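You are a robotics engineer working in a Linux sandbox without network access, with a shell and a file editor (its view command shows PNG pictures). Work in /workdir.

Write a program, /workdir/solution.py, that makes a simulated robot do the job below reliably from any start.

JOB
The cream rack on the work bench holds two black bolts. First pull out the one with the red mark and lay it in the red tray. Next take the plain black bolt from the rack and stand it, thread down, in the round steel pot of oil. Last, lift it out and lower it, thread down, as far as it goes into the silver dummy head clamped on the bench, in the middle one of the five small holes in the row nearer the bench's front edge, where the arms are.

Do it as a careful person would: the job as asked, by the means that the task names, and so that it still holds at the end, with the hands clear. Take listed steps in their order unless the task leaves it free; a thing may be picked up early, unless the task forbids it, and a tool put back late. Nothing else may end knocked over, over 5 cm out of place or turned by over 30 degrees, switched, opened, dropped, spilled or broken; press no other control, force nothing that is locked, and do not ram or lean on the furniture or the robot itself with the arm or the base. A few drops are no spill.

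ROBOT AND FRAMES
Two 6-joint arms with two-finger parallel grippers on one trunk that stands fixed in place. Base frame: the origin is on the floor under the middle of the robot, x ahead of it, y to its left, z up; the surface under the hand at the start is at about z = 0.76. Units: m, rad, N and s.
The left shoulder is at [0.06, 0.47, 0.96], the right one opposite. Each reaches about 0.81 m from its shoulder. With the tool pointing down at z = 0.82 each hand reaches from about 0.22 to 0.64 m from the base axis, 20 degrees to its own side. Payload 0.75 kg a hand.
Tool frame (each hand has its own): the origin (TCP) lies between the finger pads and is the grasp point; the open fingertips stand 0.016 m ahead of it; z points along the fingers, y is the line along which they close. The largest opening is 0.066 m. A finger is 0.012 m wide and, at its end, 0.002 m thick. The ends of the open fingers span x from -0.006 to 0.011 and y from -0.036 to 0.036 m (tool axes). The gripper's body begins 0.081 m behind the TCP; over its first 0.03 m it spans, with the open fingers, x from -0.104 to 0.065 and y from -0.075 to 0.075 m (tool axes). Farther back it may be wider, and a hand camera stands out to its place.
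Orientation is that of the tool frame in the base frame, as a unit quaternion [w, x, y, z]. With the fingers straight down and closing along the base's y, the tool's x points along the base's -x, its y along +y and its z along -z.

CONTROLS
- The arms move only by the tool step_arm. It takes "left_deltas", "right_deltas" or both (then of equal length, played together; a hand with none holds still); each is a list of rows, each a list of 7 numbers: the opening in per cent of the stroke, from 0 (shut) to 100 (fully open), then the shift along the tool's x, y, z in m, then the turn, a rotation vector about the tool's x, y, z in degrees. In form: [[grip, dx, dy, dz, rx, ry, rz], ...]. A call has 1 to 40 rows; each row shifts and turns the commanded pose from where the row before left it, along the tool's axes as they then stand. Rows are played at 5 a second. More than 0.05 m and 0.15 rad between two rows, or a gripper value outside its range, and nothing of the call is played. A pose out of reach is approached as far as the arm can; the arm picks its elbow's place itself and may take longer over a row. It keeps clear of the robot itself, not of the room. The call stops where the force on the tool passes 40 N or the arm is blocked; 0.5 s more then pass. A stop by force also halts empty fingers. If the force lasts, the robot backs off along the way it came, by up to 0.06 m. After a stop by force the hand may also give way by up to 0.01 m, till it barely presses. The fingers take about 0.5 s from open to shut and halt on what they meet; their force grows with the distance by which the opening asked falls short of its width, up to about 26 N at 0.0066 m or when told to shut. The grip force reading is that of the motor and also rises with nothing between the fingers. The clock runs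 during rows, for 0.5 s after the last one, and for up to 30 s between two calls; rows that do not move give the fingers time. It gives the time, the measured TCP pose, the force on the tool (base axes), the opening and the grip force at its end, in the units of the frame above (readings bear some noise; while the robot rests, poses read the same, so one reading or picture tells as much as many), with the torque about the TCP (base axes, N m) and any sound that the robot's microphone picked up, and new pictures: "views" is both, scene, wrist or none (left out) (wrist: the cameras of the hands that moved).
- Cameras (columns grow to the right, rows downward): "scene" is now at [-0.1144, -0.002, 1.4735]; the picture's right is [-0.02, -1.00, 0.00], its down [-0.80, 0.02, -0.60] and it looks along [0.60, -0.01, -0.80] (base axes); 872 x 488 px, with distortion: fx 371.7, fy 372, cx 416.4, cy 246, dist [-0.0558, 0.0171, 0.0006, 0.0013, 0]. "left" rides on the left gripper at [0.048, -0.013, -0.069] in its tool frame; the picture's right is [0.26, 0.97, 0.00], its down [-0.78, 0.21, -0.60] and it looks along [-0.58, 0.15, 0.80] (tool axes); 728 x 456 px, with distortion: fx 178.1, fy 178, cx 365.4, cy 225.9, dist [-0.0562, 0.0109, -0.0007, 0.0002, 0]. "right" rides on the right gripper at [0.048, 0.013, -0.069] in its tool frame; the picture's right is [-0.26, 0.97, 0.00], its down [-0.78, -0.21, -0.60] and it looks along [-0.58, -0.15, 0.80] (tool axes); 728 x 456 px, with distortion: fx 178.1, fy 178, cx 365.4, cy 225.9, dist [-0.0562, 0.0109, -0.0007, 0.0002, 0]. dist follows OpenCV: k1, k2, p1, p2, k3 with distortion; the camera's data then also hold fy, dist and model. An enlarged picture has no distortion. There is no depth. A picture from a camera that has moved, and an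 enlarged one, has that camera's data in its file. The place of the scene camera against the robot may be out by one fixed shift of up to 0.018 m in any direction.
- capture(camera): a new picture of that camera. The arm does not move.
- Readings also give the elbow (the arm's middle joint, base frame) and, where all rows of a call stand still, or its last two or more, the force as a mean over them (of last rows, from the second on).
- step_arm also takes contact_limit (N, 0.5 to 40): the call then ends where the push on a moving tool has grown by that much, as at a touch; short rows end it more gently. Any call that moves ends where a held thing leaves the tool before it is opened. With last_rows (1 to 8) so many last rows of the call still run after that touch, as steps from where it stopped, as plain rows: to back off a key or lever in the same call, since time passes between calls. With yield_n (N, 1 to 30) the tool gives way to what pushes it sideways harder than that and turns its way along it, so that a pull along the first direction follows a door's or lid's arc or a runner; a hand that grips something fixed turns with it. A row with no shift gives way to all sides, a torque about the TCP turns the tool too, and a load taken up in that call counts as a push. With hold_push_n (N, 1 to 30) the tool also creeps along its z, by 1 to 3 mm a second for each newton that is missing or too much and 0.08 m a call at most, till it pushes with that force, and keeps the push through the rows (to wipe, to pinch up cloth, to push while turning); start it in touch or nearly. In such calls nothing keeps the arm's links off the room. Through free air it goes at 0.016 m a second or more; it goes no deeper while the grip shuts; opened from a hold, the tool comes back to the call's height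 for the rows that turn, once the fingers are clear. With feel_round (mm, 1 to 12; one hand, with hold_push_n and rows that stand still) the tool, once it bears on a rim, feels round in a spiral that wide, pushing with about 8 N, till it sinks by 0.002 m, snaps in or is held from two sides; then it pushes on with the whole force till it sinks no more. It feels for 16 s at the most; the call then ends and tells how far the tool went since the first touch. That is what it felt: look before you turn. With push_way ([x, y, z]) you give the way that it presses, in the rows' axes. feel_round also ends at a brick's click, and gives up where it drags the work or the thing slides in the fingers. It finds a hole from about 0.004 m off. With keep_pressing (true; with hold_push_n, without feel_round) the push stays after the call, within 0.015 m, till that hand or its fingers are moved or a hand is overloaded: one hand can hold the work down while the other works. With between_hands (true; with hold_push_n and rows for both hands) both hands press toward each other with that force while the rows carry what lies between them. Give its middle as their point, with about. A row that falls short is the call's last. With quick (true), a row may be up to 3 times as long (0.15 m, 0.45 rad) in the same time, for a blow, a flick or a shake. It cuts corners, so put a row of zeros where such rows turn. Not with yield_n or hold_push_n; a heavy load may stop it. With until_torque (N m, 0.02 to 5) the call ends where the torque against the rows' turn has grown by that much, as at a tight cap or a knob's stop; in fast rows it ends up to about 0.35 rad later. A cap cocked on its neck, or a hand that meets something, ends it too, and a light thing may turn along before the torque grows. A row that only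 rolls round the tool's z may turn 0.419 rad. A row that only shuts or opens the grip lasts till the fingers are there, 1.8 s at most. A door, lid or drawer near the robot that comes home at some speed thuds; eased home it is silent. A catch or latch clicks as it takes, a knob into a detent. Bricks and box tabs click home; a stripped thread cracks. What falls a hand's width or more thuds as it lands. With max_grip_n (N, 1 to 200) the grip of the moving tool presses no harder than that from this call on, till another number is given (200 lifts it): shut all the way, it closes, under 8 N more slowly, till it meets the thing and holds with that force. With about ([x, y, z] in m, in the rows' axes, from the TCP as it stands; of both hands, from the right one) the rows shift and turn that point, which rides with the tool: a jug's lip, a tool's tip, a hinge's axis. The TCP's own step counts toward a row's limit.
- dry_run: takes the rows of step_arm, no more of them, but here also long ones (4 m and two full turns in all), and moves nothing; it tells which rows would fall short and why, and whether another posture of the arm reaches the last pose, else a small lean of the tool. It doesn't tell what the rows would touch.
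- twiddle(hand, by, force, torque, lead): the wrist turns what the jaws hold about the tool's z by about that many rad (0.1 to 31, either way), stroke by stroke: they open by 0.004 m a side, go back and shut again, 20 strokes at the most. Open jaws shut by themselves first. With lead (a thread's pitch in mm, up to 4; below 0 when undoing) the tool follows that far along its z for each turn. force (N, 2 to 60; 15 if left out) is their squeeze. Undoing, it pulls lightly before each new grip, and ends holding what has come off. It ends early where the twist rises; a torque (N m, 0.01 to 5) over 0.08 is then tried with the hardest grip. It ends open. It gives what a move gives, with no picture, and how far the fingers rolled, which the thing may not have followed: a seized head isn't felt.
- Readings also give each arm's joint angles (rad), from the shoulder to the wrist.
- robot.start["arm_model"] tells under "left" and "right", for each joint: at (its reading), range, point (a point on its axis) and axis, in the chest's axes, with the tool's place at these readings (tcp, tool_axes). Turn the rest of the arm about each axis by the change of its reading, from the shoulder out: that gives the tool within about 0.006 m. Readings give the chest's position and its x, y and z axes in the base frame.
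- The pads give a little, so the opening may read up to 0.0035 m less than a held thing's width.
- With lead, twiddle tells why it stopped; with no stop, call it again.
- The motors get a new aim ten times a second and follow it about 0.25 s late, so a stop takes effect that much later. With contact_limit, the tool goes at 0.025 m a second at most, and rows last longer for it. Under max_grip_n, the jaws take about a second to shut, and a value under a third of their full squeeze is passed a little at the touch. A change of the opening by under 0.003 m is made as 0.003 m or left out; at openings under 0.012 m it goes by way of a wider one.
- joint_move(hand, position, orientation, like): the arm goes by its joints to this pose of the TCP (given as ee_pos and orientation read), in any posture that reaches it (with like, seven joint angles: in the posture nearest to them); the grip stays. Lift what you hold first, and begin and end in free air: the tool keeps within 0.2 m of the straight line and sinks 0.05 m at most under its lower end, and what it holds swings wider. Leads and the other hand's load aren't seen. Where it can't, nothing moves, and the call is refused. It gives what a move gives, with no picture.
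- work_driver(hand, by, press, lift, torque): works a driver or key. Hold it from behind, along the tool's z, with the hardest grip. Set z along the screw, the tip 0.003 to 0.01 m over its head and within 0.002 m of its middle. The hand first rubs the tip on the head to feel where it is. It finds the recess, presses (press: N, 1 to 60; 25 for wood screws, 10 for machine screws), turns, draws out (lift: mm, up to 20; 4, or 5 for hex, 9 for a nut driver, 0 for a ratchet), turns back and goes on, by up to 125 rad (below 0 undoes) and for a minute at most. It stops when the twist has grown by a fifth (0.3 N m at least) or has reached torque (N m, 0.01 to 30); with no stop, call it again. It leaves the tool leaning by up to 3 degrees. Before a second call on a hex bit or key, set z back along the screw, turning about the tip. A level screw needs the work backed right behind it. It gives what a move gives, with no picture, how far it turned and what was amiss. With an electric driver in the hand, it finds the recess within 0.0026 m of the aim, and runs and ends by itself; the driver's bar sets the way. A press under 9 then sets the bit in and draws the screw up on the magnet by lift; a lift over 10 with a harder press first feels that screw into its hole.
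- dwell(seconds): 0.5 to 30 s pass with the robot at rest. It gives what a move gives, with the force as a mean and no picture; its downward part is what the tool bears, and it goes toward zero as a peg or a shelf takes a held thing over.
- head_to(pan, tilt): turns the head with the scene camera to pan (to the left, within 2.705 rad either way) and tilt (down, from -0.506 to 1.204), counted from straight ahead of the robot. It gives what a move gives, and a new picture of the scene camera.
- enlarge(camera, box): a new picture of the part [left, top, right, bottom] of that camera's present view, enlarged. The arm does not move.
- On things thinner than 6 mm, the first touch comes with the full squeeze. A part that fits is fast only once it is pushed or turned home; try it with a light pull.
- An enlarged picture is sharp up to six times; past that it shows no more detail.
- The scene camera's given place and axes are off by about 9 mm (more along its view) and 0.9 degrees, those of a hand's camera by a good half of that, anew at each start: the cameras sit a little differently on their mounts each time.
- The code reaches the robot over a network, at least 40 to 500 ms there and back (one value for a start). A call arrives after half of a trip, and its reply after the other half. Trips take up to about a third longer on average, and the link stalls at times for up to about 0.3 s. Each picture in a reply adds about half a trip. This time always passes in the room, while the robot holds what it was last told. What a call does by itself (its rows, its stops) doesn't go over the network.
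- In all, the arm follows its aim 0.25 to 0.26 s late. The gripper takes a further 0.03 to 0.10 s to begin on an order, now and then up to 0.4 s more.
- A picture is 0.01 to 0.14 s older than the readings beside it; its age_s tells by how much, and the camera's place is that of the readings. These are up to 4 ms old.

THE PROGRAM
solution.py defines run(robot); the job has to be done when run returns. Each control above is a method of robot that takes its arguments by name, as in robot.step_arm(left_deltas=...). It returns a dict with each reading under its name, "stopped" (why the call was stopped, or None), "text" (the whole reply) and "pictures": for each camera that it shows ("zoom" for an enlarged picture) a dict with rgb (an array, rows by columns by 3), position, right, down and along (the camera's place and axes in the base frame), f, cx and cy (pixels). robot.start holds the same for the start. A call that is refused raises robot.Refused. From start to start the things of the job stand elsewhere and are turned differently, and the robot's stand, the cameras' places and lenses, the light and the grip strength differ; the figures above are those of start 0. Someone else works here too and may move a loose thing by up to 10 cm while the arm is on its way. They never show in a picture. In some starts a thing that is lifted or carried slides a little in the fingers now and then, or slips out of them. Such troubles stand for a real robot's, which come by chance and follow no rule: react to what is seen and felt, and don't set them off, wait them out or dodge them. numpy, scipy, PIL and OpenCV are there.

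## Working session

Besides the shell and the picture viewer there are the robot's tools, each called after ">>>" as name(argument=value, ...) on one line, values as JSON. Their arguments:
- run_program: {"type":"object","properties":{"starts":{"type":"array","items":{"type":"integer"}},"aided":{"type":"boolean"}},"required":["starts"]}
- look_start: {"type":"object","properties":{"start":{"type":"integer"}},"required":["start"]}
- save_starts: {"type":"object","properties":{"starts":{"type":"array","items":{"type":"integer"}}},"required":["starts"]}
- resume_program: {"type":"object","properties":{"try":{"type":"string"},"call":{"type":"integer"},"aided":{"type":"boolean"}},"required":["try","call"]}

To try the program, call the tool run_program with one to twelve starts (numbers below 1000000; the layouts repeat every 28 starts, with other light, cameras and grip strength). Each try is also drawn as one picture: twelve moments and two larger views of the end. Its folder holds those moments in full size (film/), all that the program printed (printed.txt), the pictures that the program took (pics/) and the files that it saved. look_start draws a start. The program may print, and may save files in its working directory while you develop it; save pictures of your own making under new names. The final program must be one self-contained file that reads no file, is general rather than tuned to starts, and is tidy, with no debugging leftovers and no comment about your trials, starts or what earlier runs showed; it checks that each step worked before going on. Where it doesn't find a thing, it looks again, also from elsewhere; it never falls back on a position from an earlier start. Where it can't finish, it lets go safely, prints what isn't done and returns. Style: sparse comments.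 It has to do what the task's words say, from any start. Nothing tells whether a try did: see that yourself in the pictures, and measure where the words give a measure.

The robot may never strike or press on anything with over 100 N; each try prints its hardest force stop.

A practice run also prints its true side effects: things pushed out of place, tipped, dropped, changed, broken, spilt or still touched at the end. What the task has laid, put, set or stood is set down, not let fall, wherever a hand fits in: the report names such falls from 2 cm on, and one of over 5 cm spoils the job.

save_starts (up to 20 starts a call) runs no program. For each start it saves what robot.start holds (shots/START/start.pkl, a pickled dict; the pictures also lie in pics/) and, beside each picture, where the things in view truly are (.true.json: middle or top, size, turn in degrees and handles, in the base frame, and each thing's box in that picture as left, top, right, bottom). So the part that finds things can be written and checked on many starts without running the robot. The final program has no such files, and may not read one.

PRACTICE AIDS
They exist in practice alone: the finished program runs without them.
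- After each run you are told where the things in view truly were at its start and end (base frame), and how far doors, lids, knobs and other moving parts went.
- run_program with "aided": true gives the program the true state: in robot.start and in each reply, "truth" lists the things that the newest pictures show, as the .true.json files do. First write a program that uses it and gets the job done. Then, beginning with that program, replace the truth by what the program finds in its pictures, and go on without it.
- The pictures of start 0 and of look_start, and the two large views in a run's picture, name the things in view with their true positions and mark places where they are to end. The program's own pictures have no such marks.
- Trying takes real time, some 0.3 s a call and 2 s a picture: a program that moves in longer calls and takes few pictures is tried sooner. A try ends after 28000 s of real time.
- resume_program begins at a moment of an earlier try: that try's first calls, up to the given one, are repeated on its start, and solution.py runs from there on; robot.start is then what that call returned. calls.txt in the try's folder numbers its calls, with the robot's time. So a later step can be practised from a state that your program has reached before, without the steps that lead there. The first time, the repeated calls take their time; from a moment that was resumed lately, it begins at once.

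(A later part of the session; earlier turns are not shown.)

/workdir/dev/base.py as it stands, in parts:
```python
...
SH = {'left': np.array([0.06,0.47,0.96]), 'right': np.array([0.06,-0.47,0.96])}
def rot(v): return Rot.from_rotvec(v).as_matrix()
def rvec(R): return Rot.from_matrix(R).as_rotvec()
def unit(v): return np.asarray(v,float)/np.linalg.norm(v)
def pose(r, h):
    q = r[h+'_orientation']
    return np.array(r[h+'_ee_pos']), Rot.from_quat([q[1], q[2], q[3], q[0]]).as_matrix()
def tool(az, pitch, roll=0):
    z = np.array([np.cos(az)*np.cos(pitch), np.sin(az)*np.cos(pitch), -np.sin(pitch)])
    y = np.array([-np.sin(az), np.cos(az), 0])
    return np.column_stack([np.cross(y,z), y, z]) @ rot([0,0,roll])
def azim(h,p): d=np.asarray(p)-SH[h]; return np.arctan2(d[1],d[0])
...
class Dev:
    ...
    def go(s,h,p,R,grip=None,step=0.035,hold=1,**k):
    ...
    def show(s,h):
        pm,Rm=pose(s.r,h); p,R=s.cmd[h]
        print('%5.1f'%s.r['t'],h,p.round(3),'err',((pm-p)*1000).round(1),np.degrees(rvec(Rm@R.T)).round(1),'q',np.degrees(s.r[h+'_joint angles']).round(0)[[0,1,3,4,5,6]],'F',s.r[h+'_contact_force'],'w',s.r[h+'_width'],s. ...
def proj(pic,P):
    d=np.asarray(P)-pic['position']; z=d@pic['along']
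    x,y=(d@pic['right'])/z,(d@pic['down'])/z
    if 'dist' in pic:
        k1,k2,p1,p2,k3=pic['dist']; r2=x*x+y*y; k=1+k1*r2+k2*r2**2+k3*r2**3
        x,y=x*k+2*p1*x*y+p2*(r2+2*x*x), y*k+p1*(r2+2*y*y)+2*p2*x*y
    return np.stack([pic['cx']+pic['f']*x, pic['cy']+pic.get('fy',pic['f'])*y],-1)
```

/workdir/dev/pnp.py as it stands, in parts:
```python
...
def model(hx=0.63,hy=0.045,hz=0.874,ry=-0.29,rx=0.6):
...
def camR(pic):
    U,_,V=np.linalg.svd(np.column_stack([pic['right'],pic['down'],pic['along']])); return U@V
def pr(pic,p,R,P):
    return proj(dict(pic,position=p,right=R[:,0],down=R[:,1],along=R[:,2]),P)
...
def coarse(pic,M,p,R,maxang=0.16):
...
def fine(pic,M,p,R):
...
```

```bash
cd /workdir; cat >> dev/base.py <<'EOF'
J=[0,1,3,4,5,6]
def chain(model,q):
    R=np.eye(3); t=np.zeros(3); A=[];P=[]
    for j,qj in zip(J,q):
        a=unit(model['axis'][j]); p=np.array(model['point'][j])+[0,0,0.96]
        A.append(R@a);P.append(t+R@p)
        Ri=rot(a*(qj-model['at'][j])); t=t+R@(p-Ri@p); R=R@Ri
    return np.array(A),np.array(P),t+R@(np.array(model['tcp'])+[0,0,0.96]),R@np.array(model['tool_axes']).T
def ik(model,p,R,q):
    q=np.array(q,float)
    for i in range(200):
        A,P,t,Rt=chain(model,q); e=np.r_[p-t,0.2*rvec(R@Rt.T)]
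        if np.linalg.norm(e)<1e-6: break
        Jm=np.vstack([np.cross(A,t-P).T,0.2*A.T]); dq=Jm.T@np.linalg.solve(Jm@Jm.T+(1e-6+0.1*e@e)*np.eye(6),e)
        q+=dq/max(1,abs(dq).max()/0.3)
    return q
def quat(R): x,y,z,w=Rot.from_matrix(R).as_quat(); return [float(v) for v in (w,x,y,z)]
def q7(q): return [float(v) for v in (q[0],q[1],0,*q[2:])]
def zoom(robot,cam,pic,P,w):
    u,v=proj(pic,P); H,W=pic['rgb'].shape[:2]; h=w*H/W
    u=np.clip(u,w,W-w); v=np.clip(v,h,H-h)
    return robot.enlarge(camera=cam,box=[int(u-w),int(v-h),int(u+w),int(v+h)])['pictures']['zoom']
EOF
cat > solution.py <<'EOF'
import sys; sys.path.insert(0,'/workdir/dev')
from base import *
def run(robot):
    sys.stdout=open('log.txt','w',buffering=1)
    np.set_printoptions(suppress=True,linewidth=200,precision=2)
    d=Dev(robot); am=robot.start['arm_model']; out={}
    def jm(h,p,R,seed):
        q=ik(am[h],np.array(p),R,seed)
        t=d.r['t']
        d.r=robot.joint_move(hand=h,position=[float(v) for v in p],orientation=quat(R),like=q7(q)); d.cmd[h]=(np.array(p),R); print('jm',np.degrees(q)); d.show(h)
    def lag(h):
        qm=np.array(d.r[h+'_joint angles'])[J]; print('      lag',np.degrees(ik(am[h],*d.cmd[h],qm)-qm))
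    p=[0.3,0.3,1.1]; jm('left',p,tool(azim('left',p),1.2),[0.6,0,1.5,0,1,0]); print(d.r['text'])
    h='right'; p=np.array([0.45,-0.29,1.0]); az=azim(h,p)
    jm(h,p,tool(az,1.2),[0.5,0,1.5,0,1,0]); lag(h)
    for a in [50,40,30,20,10,20,30,40,50]:
        d.go(h,p,tool(az,np.radians(a)))
    print('off plane')
    for a in [50,40,30,20,10]:
        d.go(h,p,tool(az+0.02,np.radians(a)))
    jm(h,p,tool(az,np.radians(15)),[0.5,0,1.9,0,-0.4,0]); lag(h)
    print('small jm')
    jm(h,p+[0.003,0,0],tool(az,np.radians(15)),[0.5,0,1.9,0,-0.4,0]); lag(h)
    R=tool(az,np.radians(15))
    print('staircase')
    for v in ([0,0,-0.002],[0,0,0.002],[0.002,0,0],[-0.002,0,0]):
        for i in range(9):
            d.go(h,d.cmd[h][0]+v,R); lag(h)
    for i in range(3):
        d.r=robot.dwell(seconds=5); d.show(h)
    p=np.array([0.36,-0.12,1.0]); jm(h,p,tool(azim(h,p),0.3),[0.5,0,1.9,0,-0.4,0])
    r=robot.head_to(pan=0,tilt=0.85); out['s']=r['pictures']['scene']
    out['z0']=zoom(robot,'scene',out['s'],p-0.07*d.cmd[h][1][:,2],150)
    az=azim(h,p); R=tool(az,0.3,np.pi/2)
    d.go(h,p,R,grip=15,hold=4); out['r']=d.r
    out['z1']=zoom(robot,'scene',out['s'],p-0.07*R[:,2],150)
    d.go(h,p,tool(az,0.3,0.9),grip=15,hold=4); out['r2']=d.r
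    out['z2']=zoom(robot,'scene',out['s'],p-0.07*R[:,2],150)
    pickle.dump(out,open('out.pkl','wb'))
EOF
```

```text
(no output)
```

>>> run_program(starts=[0])

```text
start 0: the program ran to its end; ended at 90 s after 64 calls; force stops 0; side effects: none; picture: runs/005_start0/film.png
truly, at the start (base frame, m): red-marked reject bolt middle [0.55, -0.312, 0.837], turned 48.0 degrees; reject tray top [0.302, 0.04, 0.764], turned -42.0 degrees; head bolt middle [0.5, -0.268, 0.837], turned -90.0 degrees; steel oil pot middle [0.335, -0.163, 0.79], turned -160.0 degrees; black run-in button middle [0.515, -0.402, 0.836], slid to -0.0 (shut 0.0, open 0.004); green run-out button middle [0.515, -0.462, 0.836], slid to -0.0 (shut 0.0, open 0.004); red parts tray middle [0.302, 0.04, 0.78], turned -42.0 degrees; bolt rack middle [0.6, -0.29, 0.79], turned -90.0 degrees; main switch middle [0.655, -0.432, 0.844], turned to 90.0 degrees (shut 0.0, open 90.0); dummy head on the bench middle [0.63, 0.033, 0.843], turned -90.0 degrees; probe tool zero button middle [0.518, 0.403, 1.016], slid to -0.0 (shut 0.0, open 0.004)
truly, at the end (base frame, m): red-marked reject bolt middle [0.55, -0.312, 0.837], turned 48.0 degrees; reject tray top [0.302, 0.04, 0.764], turned -42.0 degrees; head bolt middle [0.5, -0.268, 0.837], turned -90.0 degrees; steel oil pot middle [0.335, -0.163, 0.79], turned -160.0 degrees; probe tool zero button middle [0.518, 0.403, 1.016], slid to -0.0 (shut 0.0, open 0.004); probe tool slide switch middle [0.518, 0.447, 1.016], slid to 0.0 (shut 0.0, open 0.012); red parts tray middle [0.302, 0.04, 0.78], turned -42.0 degrees; right seat foot middle [0.52, 0.391, 0.89], slid to -0.0 (shut 0.0, open 0.003); dummy head on the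 bench middle [0.63, 0.033, 0.843], turned -90.0 degrees; bolt rack middle [0.6, -0.29, 0.79], turned -90.0 degrees; black run-in button middle [0.515, -0.402, 0.836], slid to -0.0 (shut 0.0, open 0.004); multi-probe tool middle [0.531, 0.535, 0.973], turned -90.0 degrees; fourth probe middle [0.52, 0.439, 0.845], slid to -0.0 (shut 0.0, open 0.014); green run-out button middle [0.515, -0.462, 0.836], slid to -0.0 (shut 0.0, open 0.004); third probe middle [0.52, 0.535, 0.845], slid to -0.0 (shut 0.0, open 0.014); main switch middle [0.655, -0.432, 0.844], turned to 90.0 degrees (shut 0.0, open 90.0)
truly, parts that move: black run-in button slides from 0 (shut) to 4 (open) mm: -0 at the start, -0 to -0 on the way, -0 at the end; green run-out button slides from 0 (shut) to 4 (open) mm: -0 at the start, -0 to -0 on the way, -0 at the end; main switch turns from 0 (shut) to 90 (open) degrees: 90 at the start, 90 to 90 on the way, 90 at the end; probe tool zero button slides from 0 (shut) to 4 (open) mm: -0 at the start, -0 to -0 on the way, -0 at the end; probe tool slide switch slides from 0 (shut) to 12 (open) mm: 0 at the start, 0 to 0 on the way, 0 at the end; right seat foot slides from 0 (shut) to 3 (open) mm: -0 at the start, -0 to -0 on the way, -0 at the end; fourth probe slides from 0 (shut) to 14 (open) mm: -0 at the start, -0 to -0 on the way, -0 at the end; third probe slides from 0 (shut) to 14 (open) mm: -0 at the start, -0 to -0 on the way, -0 at the end
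```

```bash
cd /workdir; sed -n '1,2p;22,46p' runs/005_start0/log.txt | cut -c1-150; sed -n '47,120p' runs/005_start0/log.txt | paste - - | sed 's/.*err//; s/q \[.*F/F/; s/w 0.066 0..//' | head -38;  tail -7 runs/005_start0/log.txt; python3 -c "
import cv2,numpy as np,pickle
o=pickle.load(open('runs/005_start0/out.pkl','rb'))
ims=[cv2.resize(p['rgb'][:,:,::-1],(872,488)) for p in [o['z0'],o['z1'],o['z2']]]
ims=[(255*(i/255)**0.6).astype(np.uint8) for i in ims]
cv2.imwrite('tmp/m.png',np.vstack(ims))
"
```

```text
jm [ 35.32 -25.75 109.99  -0.01  74.56  -0.03]
  2.1 left [0.3 0.3 1.1] err [ 1.1 -2.1 -6.7] [ 0.9  1.4 -0. ] q [ 36. -24. 110.   0.  75.   0.] F [7.2, -7.9, 6.8] w 0.066 0.1
head pan, tilt: [-0.021, 0.925]
jm [ 24.78   1.25 102.71   0.    54.84  -0.03]
  3.7 right [ 0.45 -0.29  1.  ] err [-0.1 -2.  -0.8] [-0.1  0.2 -0.2] q [ 25.   1. 103.   0.  55.   0.] F [2.1, -0.1, 7.8] w 0.066 0.0
      lag [ 0.2  -0.07 -0.08  0.   -0.28 -0.03]
  5.2 right [ 0.45 -0.29  1.  ] err [  0.8  -0.5 -13.4] [-1.   1.8 -0.2] q [ 25.  -5. 119.  -1.  28.   0.] F [14.3, 6.0, 1.5] w 0.066 0.1
  6.5 right [ 0.45 -0.29  1.  ] err [  0.7  -0.6 -13.2] [-0.8  1.7 -0. ] q [ 25.  -8. 127.   0.  13.  -0.] F [14.8, 5.6, -0.2] w 0.066 0.1
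  7.7 right [ 0.45 -0.29  1.  ] err [  0.2   0.9 -12.7] [-0.7  1.9  0.2] q [ 25.  -8. 133.  -3.  -3.   3.] F [12.1, 6.7, -2.0] w 0.066 0.0
  9.0 right [ 0.45 -0.29  1.  ] err [-0.5  0.3 -1. ] [-0.1  0.6  0.1] q [ 25.  -8. 139.  -0. -20.   0.] F [2.3, 1.3, 7.8] w 0.066 0.1
 10.2 right [ 0.45 -0.29  1.  ] err [ 0.2  0.6 -0.2] [-0.2  0.6  0.3] q [ 25.  -4. 143.  -1. -39.   1.] F [2.1, 1.1, 8.6] w 0.066 0.1
 11.5 right [ 0.45 -0.29  1.  ] err [ -2.4  -1.8 -18.1] [-1.   2.  -0.4] q [ 25.  -7. 140.   1. -21.  -1.] F [-0.4, -1.7, -12.6] w 0.066 0.1
 12.8 right [ 0.45 -0.29  1.  ] err [ -2.3  -2.2 -18.6] [-1.1  2.2  0.1] q [ 25.  -8. 134.  -3.  -4.   3.] F [0.5, -0.4, -11.7] w 0.066 0.0
 14.1 right [ 0.45 -0.29  1.  ] err [ -3.1  -1.  -14.1] [-1.   1.8  0.1] q [ 25.  -8. 127.  -0.  13.   0.] F [-4.5, -0.6, -9.1] w 0.066 0.1
 15.3 right [ 0.45 -0.29  1.  ] err [-3.7 -1.4 -5.5] [-0.3  0.8  0.2] q [ 25.  -7. 120.   0.  28.  -1.] F [-12.1, -5.8, -4.1] w 0.066 0.0
off plane
 16.4 right [ 0.45 -0.29  1.  ] err [-3.7 -0.6 -5.7] [-0.2  0.8  0.2] q [ 24.  -7. 120.   3.  28.  -4.] F [-13.3, -4.3, -5.1] w 0.066 0.1
 17.7 right [ 0.45 -0.29  1.  ] err [  0.3   0.3 -12.8] [-0.9  2.1  0.2] q [ 24.  -8. 126.   6.  14.  -7.] F [14.2, 6.1, 0.8] w 0.066 0.0
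 18.9 right [ 0.45 -0.29  1.  ] err [  0.9   0.6 -11.4] [-2.6  4.6  0.2] q [ 24.  -8. 131.  29.   3. -30.] F [12.7, 5.2, -0.2] w 0.066 0.1
 19.7 right [ 0.45 -0.29  1.  ] err [  1.1   0.5 -11.2] [-6.4 13.6 -0.2] q [ 24.  -8. 131.  32.   3. -33.] F [13.8, 5.9, -0.4] w 0.066 0.0
 20.6 right [ 0.45 -0.29  1.  ] err [  0.9   0.5 -11.3] [-10.8  22.6  -0.1] q [ 24.  -8. 131.  32.   3. -33.] F [13.3, 6.0, 0.1] w 0.066 0.0
jm [ 24.78  -6.49 141.72   0.02 -30.18  -0.05]
 22.4 right [ 0.45 -0.29  1.  ] err [ 0.8 -0.9 -0.8] [-0.5  0.2 -0.3] q [ 25.  -6. 142.   1. -30.  -1.] F [0.7, 1.1, 7.9] w 0.066 0.0
      lag [-0.03 -0.02  0.15 -0.9  -0.51  0.92]
small jm
jm [ 24.48  -6.02 141.19  -0.56 -30.13   0.37]
 23.3 right [ 0.45 -0.29  1.  ] err [-2.6 -0.4 -3.8] [-0.5  0.5 -0. ] q [ 25.  -6. 142.   0. -30.  -1.] F [-5.6, -1.3, 3.3] w 0.066 0.0
      lag [-0.33  0.06 -0.38 -0.96 -0.33  0.94]	staircase
 [-1.7 -0.9 -3.3] [-0.3  0.7 -0.1] F [-6.2, -2.8, 6.3] 	      lag [-0.21  0.12 -0.24 -0.72 -0.6   0.48]
 [-1.1 -0.3 -2.5] [-0.2  0.6 -0.2] F [-1.4, -2.7, 5.7] 	      lag [-0.21  0.01 -0.09 -0.71 -0.52  0.47]
 [-0.7 -0.2 -1.6] [-0.2  0.5 -0.2] F [0.7, -2.0, 7.4] 	      lag [-0.21  0.02  0.05 -0.71 -0.51  0.46]
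 [-0.3  0.5 -1.5] [-0.3  0.4 -0. ] F [-0.2, 1.3, 7.3] 	      lag [-0.21 -0.08  0.08 -0.53 -0.49  0.45]
 [ 0.   0.4 -0.5] [-0.1  0.4 -0.1] F [2.6, 0.3, 8.2] 	      lag [-0.21  0.06  0.1  -0.63 -0.53  0.44]
 [ 0.   0.5 -0.4] [-0.   0.3 -0.2] F [2.2, 1.3, 8.6] 	      lag [-0.21  0.02  0.12 -0.63 -0.52  0.43]
 [ 0.3  0.7 -0.4] [-0.   0.3 -0.2] F [3.2, 0.3, 8.8] 	      lag [-0.21 -0.01  0.19 -0.62 -0.5   0.42]
 [ 0.2  0.7 -0.3] [-0.1  0.3 -0.1] F [3.5, 0.1, 9.1] 	      lag [-0.21 -0.03  0.2  -0.61 -0.6   0.3 ]
 [ 0.1  0.5 -0.4] [-0.2  0.2 -0.1] F [2.2, 2.5, 7.5] 	      lag [-0.1   0.06  0.1  -0.38 -0.53  0.29]
 [-0.1  0.3 -2.7] [-0.3  0.3 -0. ] F [2.7, 2.5, 4.2] 	      lag [-0.1  -0.32 -0.03 -0.38 -0.03  0.3 ]
 [-0.6 -0.5 -6.8] [-0.6  0.9 -0.2] F [0.2, 0.6, -2.1] 	      lag [-0.04 -0.69 -0.15 -0.33 -0.1   0.31]
 [ -0.8  -0.6 -10.1] [-0.7  1.2 -0.1] F [2.4, 0.4, -4.1] 	      lag [-0.04 -1.06 -0.28 -0.34  0.    0.43]
 [ -1.2  -0.9 -13. ] [-0.9  1.5 -0.2] F [3.9, 2.4, -7.8] 	      lag [-0.04 -1.43 -0.42 -0.35  0.16  0.44]
 [ -1.5  -1.2 -15.9] [-0.9  1.9 -0.3] F [4.5, 1.4, -11.0] 	      lag [-0.04 -1.68 -0.55 -0.53  0.08  0.45]
 [ -2.   -1.2 -16.7] [-1.1  2.1 -0.1] F [1.7, 1.3, -11.6] 	      lag [-0.04 -1.58 -0.69 -0.42 -0.11  0.46]
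 [ -2.5  -1.5 -16.9] [-1.1  2.1 -0.2] F [1.7, 0.1, -12.1] 	      lag [-0.04 -1.59 -0.72 -0.43 -0.01  0.47]
 [ -2.7  -1.5 -17.6] [-1.1  2.1 -0.2] F [1.0, 1.0, -11.6] 	      lag [-0.1  -1.66 -0.87 -0.44  0.2   0.48]
 [ -2.2  -1.3 -18.1] [-1.1  2.2 -0.2] F [0.3, -1.5, -12.6] 	      lag [-0.1  -1.84 -0.73 -0.56  0.07  0.49]
 [ -3.   -0.8 -16.6] [-1.1  1.9  0. ] F [-2.0, 0.4, -10.1] 	      lag [-0.24 -1.52 -0.74 -0.42 -0.01  0.53]
 [ -3.2  -0.3 -14.1] [-1.   1.6  0.1] F [-4.5, 0.2, -8.4] 	      lag [-0.32 -1.1  -0.81 -0.74  0.04  0.75]
 [ -3.5  -0.5 -11.8] [-0.8  1.4  0. ] F [-7.9, -2.2, -4.8] 	      lag [-0.28 -0.78 -0.88 -0.71  0.02  0.68]
 [-3.1 -0.2 -9.1] [-0.6  1.2 -0. ] F [-9.6, -2.8, -2.8] 	      lag [-0.3  -0.47 -0.73 -0.73 -0.05  0.66]
 [-3.5 -0.4 -6.8] [-0.6  0.9 -0. ] F [-11.8, -3.2, -1.7] 	      lag [-0.37 -0.28 -0.69 -0.81 -0.12  0.81]
 [-3.3 -0.2 -6.3] [-0.5  0.7 -0. ] F [-12.7, -3.5, 0.5] 	      lag [-0.38 -0.26 -0.65 -0.88 -0.07  0.79]
 [-3.6 -0.3 -5.9] [-0.5  0.7 -0. ] F [-12.0, -3.9, -1.0] 	      lag [-0.21 -0.12 -0.72 -0.61 -0.13  0.65]
 [-4.1 -0.2 -6. ] [-0.6  0.7  0.1] F [-11.9, -3.9, 0.1] 	      lag [-0.39 -0.04 -0.8  -0.78 -0.08  0.8 ]
 [-3.6  0.2 -5.7] [-0.5  0.7 -0. ] F [-12.3, -4.5, -0.6] 	      lag [-0.4  -0.14 -0.65 -0.9  -0.09  0.88]
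 [-1.3  0.2 -5.4] [-0.5  0.6 -0. ] F [-3.3, -1.4, 0.9] 	      lag [-0.22 -0.44 -0.17 -0.5  -0.25  0.63]
 [ 0.8 -0.1 -5.5] [-0.4  0.7 -0.2] F [4.7, 0.7, 1.0] 	      lag [-0.04 -0.75  0.19 -0.32 -0.3   0.37]
 [ 1.4  0.1 -7.3] [-0.5  1.  -0.2] F [9.0, 2.9, 1.0] 	      lag [-0.03 -1.06  0.21 -0.59 -0.35  0.39]
 [  1.3  -0.5 -10.4] [-0.5  1.4 -0.2] F [11.3, 3.0, -1.3] 	      lag [ 0.03 -1.37  0.12 -0.41 -0.4   0.24]
 [  1.6   0.2 -12.3] [-0.7  1.7 -0.3] F [12.8, 4.0, -3.3] 	      lag [-0.07 -1.56  0.19 -0.68 -0.33  0.38]
 [  1.1   0.4 -13. ] [-0.8  1.7 -0.3] F [13.4, 3.8, -5.1] 	      lag [-0.22 -1.59  0.15 -0.77 -0.38  0.51]
 [  1.3   0.  -13. ] [-0.8  1.7 -0.3] F [13.4, 5.2, -4.9] 	      lag [-0.09 -1.61  0.16 -0.51 -0.42  0.41]
 [  1.6  -0.3 -12.8] [-0.8  1.8 -0.2] F [13.3, 4.2, -4.4] 	      lag [-0.01 -1.58  0.12 -0.37 -0.46  0.25]
 [  1.5  -0.7 -14. ] [-0.8  1.8 -0.2] F [13.1, 4.8, -5.1] 	      lag [ 0.07 -1.84  0.07 -0.27 -0.33  0.2 ]
 67.8 right [ 0.45 -0.29  1.  ] err [  0.6  -0.7 -14. ] [-0.8  1.8 -0.2] q [ 24.  -4. 141.  -0. -30.   0.] F [9.8, 3.6, -4.6] w 0.066 0.1
 73.5 right [ 0.45 -0.29  1.  ] err [  0.1  -0.7 -13.7] [-0.8  1.8 -0.2] q [ 24.  -4. 141.  -0. -30.   0.] F [8.2, 1.8, -4.7] w 0.066 0.0
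 79.1 right [ 0.45 -0.29  1.  ] err [ -0.1  -0.5 -13.2] [-0.8  1.7 -0.2] q [ 25.  -5. 141.  -0. -30.   0.] F [6.1, 0.6, -5.4] w 0.066 0.0
jm [ 49.4   -2.01 134.53   0.02 -25.28  -0.05]
 80.5 right [ 0.36 -0.12  1.  ] err [-0.8 -4.2 -6.3] [-0.8  0.6 -0.1] q [ 49.  -2. 135.  -1. -25.   0.] F [-7.6, -10.3, 0.6] w 0.066 0.1
 86.3 right [ 0.36 -0.12  1.  ] err [-1.5 -2.  -6.5] [-0.8  0.7  0. ] q [ 49.  -2. 135.  -0. -25.  90.] F [-3.8, -6.1, -0.7] w 0.01 0.0
 89.3 right [ 0.36 -0.12  1.  ] err [-1.4 -1.5 -6. ] [-0.5  0.7 -0.4] q [ 50.  -2. 135.   1. -25.  51.] F [-3.2, -5.0, 0.4] w 0.01 0.0
```

View /workdir/tmp/m.png

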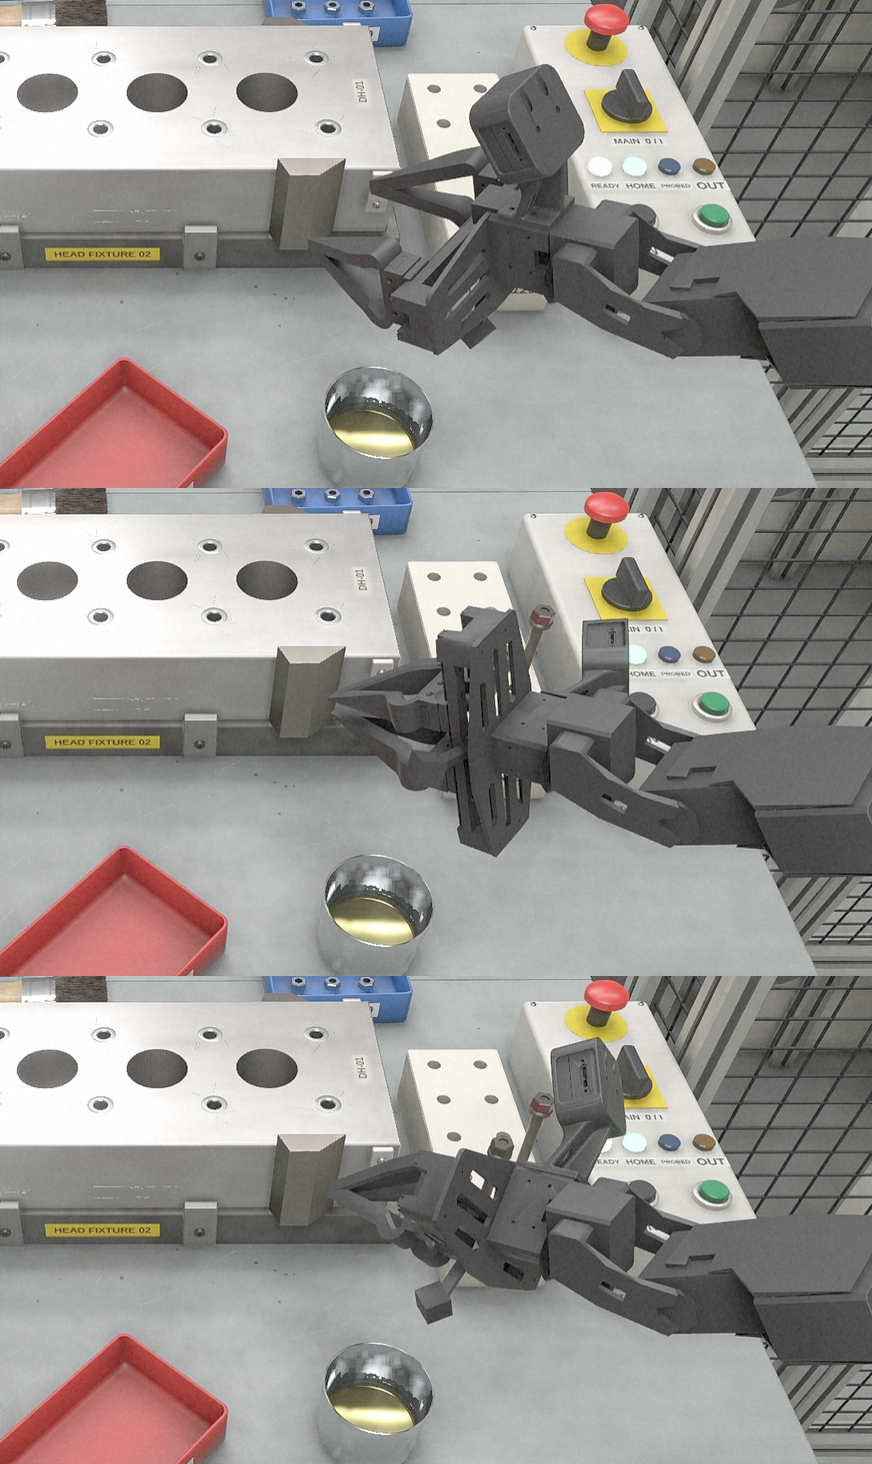

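```bash
cd /workdir; cat > tmp/k1.py <<'EOF'
import sys; sys.path.insert(0,'dev')
from pnp import *
np.set_printoptions(suppress=True,linewidth=200,precision=4)
def Ry(a): return rot([0,a,0])
def Rz(a): return rot([0,0,a])
def fkc(h,q,g):
    s=1 if h=='right' else -1
    R=Rz(s*q[0])@Ry(q[1]); p=SH[h]+g[4:7]+R@[g[0],0,g[1]]
    R=R@Ry(q[2]); p=p+R@[0,0,g[2]]
    R=R@Rz(s*q[3])@Ry(q[4])@Rz(s*q[5]); return p+R@[g[7],g[8],g[3]],R
D=[]
for run in ['004_start0','004_start28']:
    am,res=pickle.load(open(f'tmp/{run}.pkl','rb'))
    for h,cmd,r,*_ in res: D.append((h,np.array(r[h+'_joint angles'])[J],*pose(r,h)))
f=lambda g: np.concatenate([fkc(h,q,g)[0]-p for h,q,p,R in D])
s=least_squares(f,[0.06,0.3,0.3,0.2,0,0,0,0,0]); print(s.x,s.fun.std(),np.degrees(np.array([rvec(fkc(h,q,s.x)[1]@R.T) for h,q,p,R in D]).std(0)))
o=pickle.load(open('runs/005_start0/out.pkl','rb'))
def boxes(w):
    B=[((-0.025,-0.075,-0.102),(0.025,0.075,-0.081)),((-0.104,-0.023,-0.14),(-0.025,0.023,-0.081)),((0.025,-0.002,-0.09),(0.065,0.028,-0.057)),((-0.035,-0.035,-0.225),(0.035,0.035,-0.102))]
    for z0,z1,x0,x1,t in [(0.016,0.0,-0.007,0.011,0.007),(0,-0.02,-0.011,0.014,0.014),(-0.02,-0.04,-0.016,0.018,0.026),(-0.04,-0.081,-0.022,0.022,0.04)]:
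        B+=[((x0,w/2,z1),(x1,w/2+t,z0)),((x0,-w/2-t,z1),(x1,-w/2,z0))]
    return B
ims=[]
for zn,rn in (('z1','r'),('z2','r2')):
    pic=o[zn]; r=o[rn]
    c=coarse(pic,model(),pic['position'],camR(pic)); p,R=fine(pic,model(),c[0],c[1])[:2]
    q=np.array(r['right_joint angles'])[J]+np.radians([-0.51,0.42,-0.53,1.6,1.45,-1.6])
    t,Rt=fkc('right',q,s.x); t=t+[0.0035,-0.0016,-0.001]
    im=cv2.resize((255*(pic['rgb'][:,:,::-1]/255)**0.6).astype(np.uint8),None,fx=2,fy=2,interpolation=cv2.INTER_CUBIC)
    for lo,hi in boxes(0.01):
        C=np.array([[(lo,hi)[(k>>a)&1][a] for a in range(3)] for k in range(8)])
        uv=(pr(pic,p,R,t+C@Rt.T)*2+0.5).astype(np.int32)
        cv2.polylines(im,[cv2.convexHull(uv)],True,(0,255,0),1)
    ims.append(im[150:800,600:1400])
cv2.imwrite('tmp/m.png',np.hstack(ims))
EOF
python3 tmp/k1.py
```

```text
[ 0.0592  0.2999  0.3002  0.1999  0.      0.      0.0001 -0.0001 -0.    ] 0.0003139981596684341 [0.0768 0.0651 0.075 ]
```

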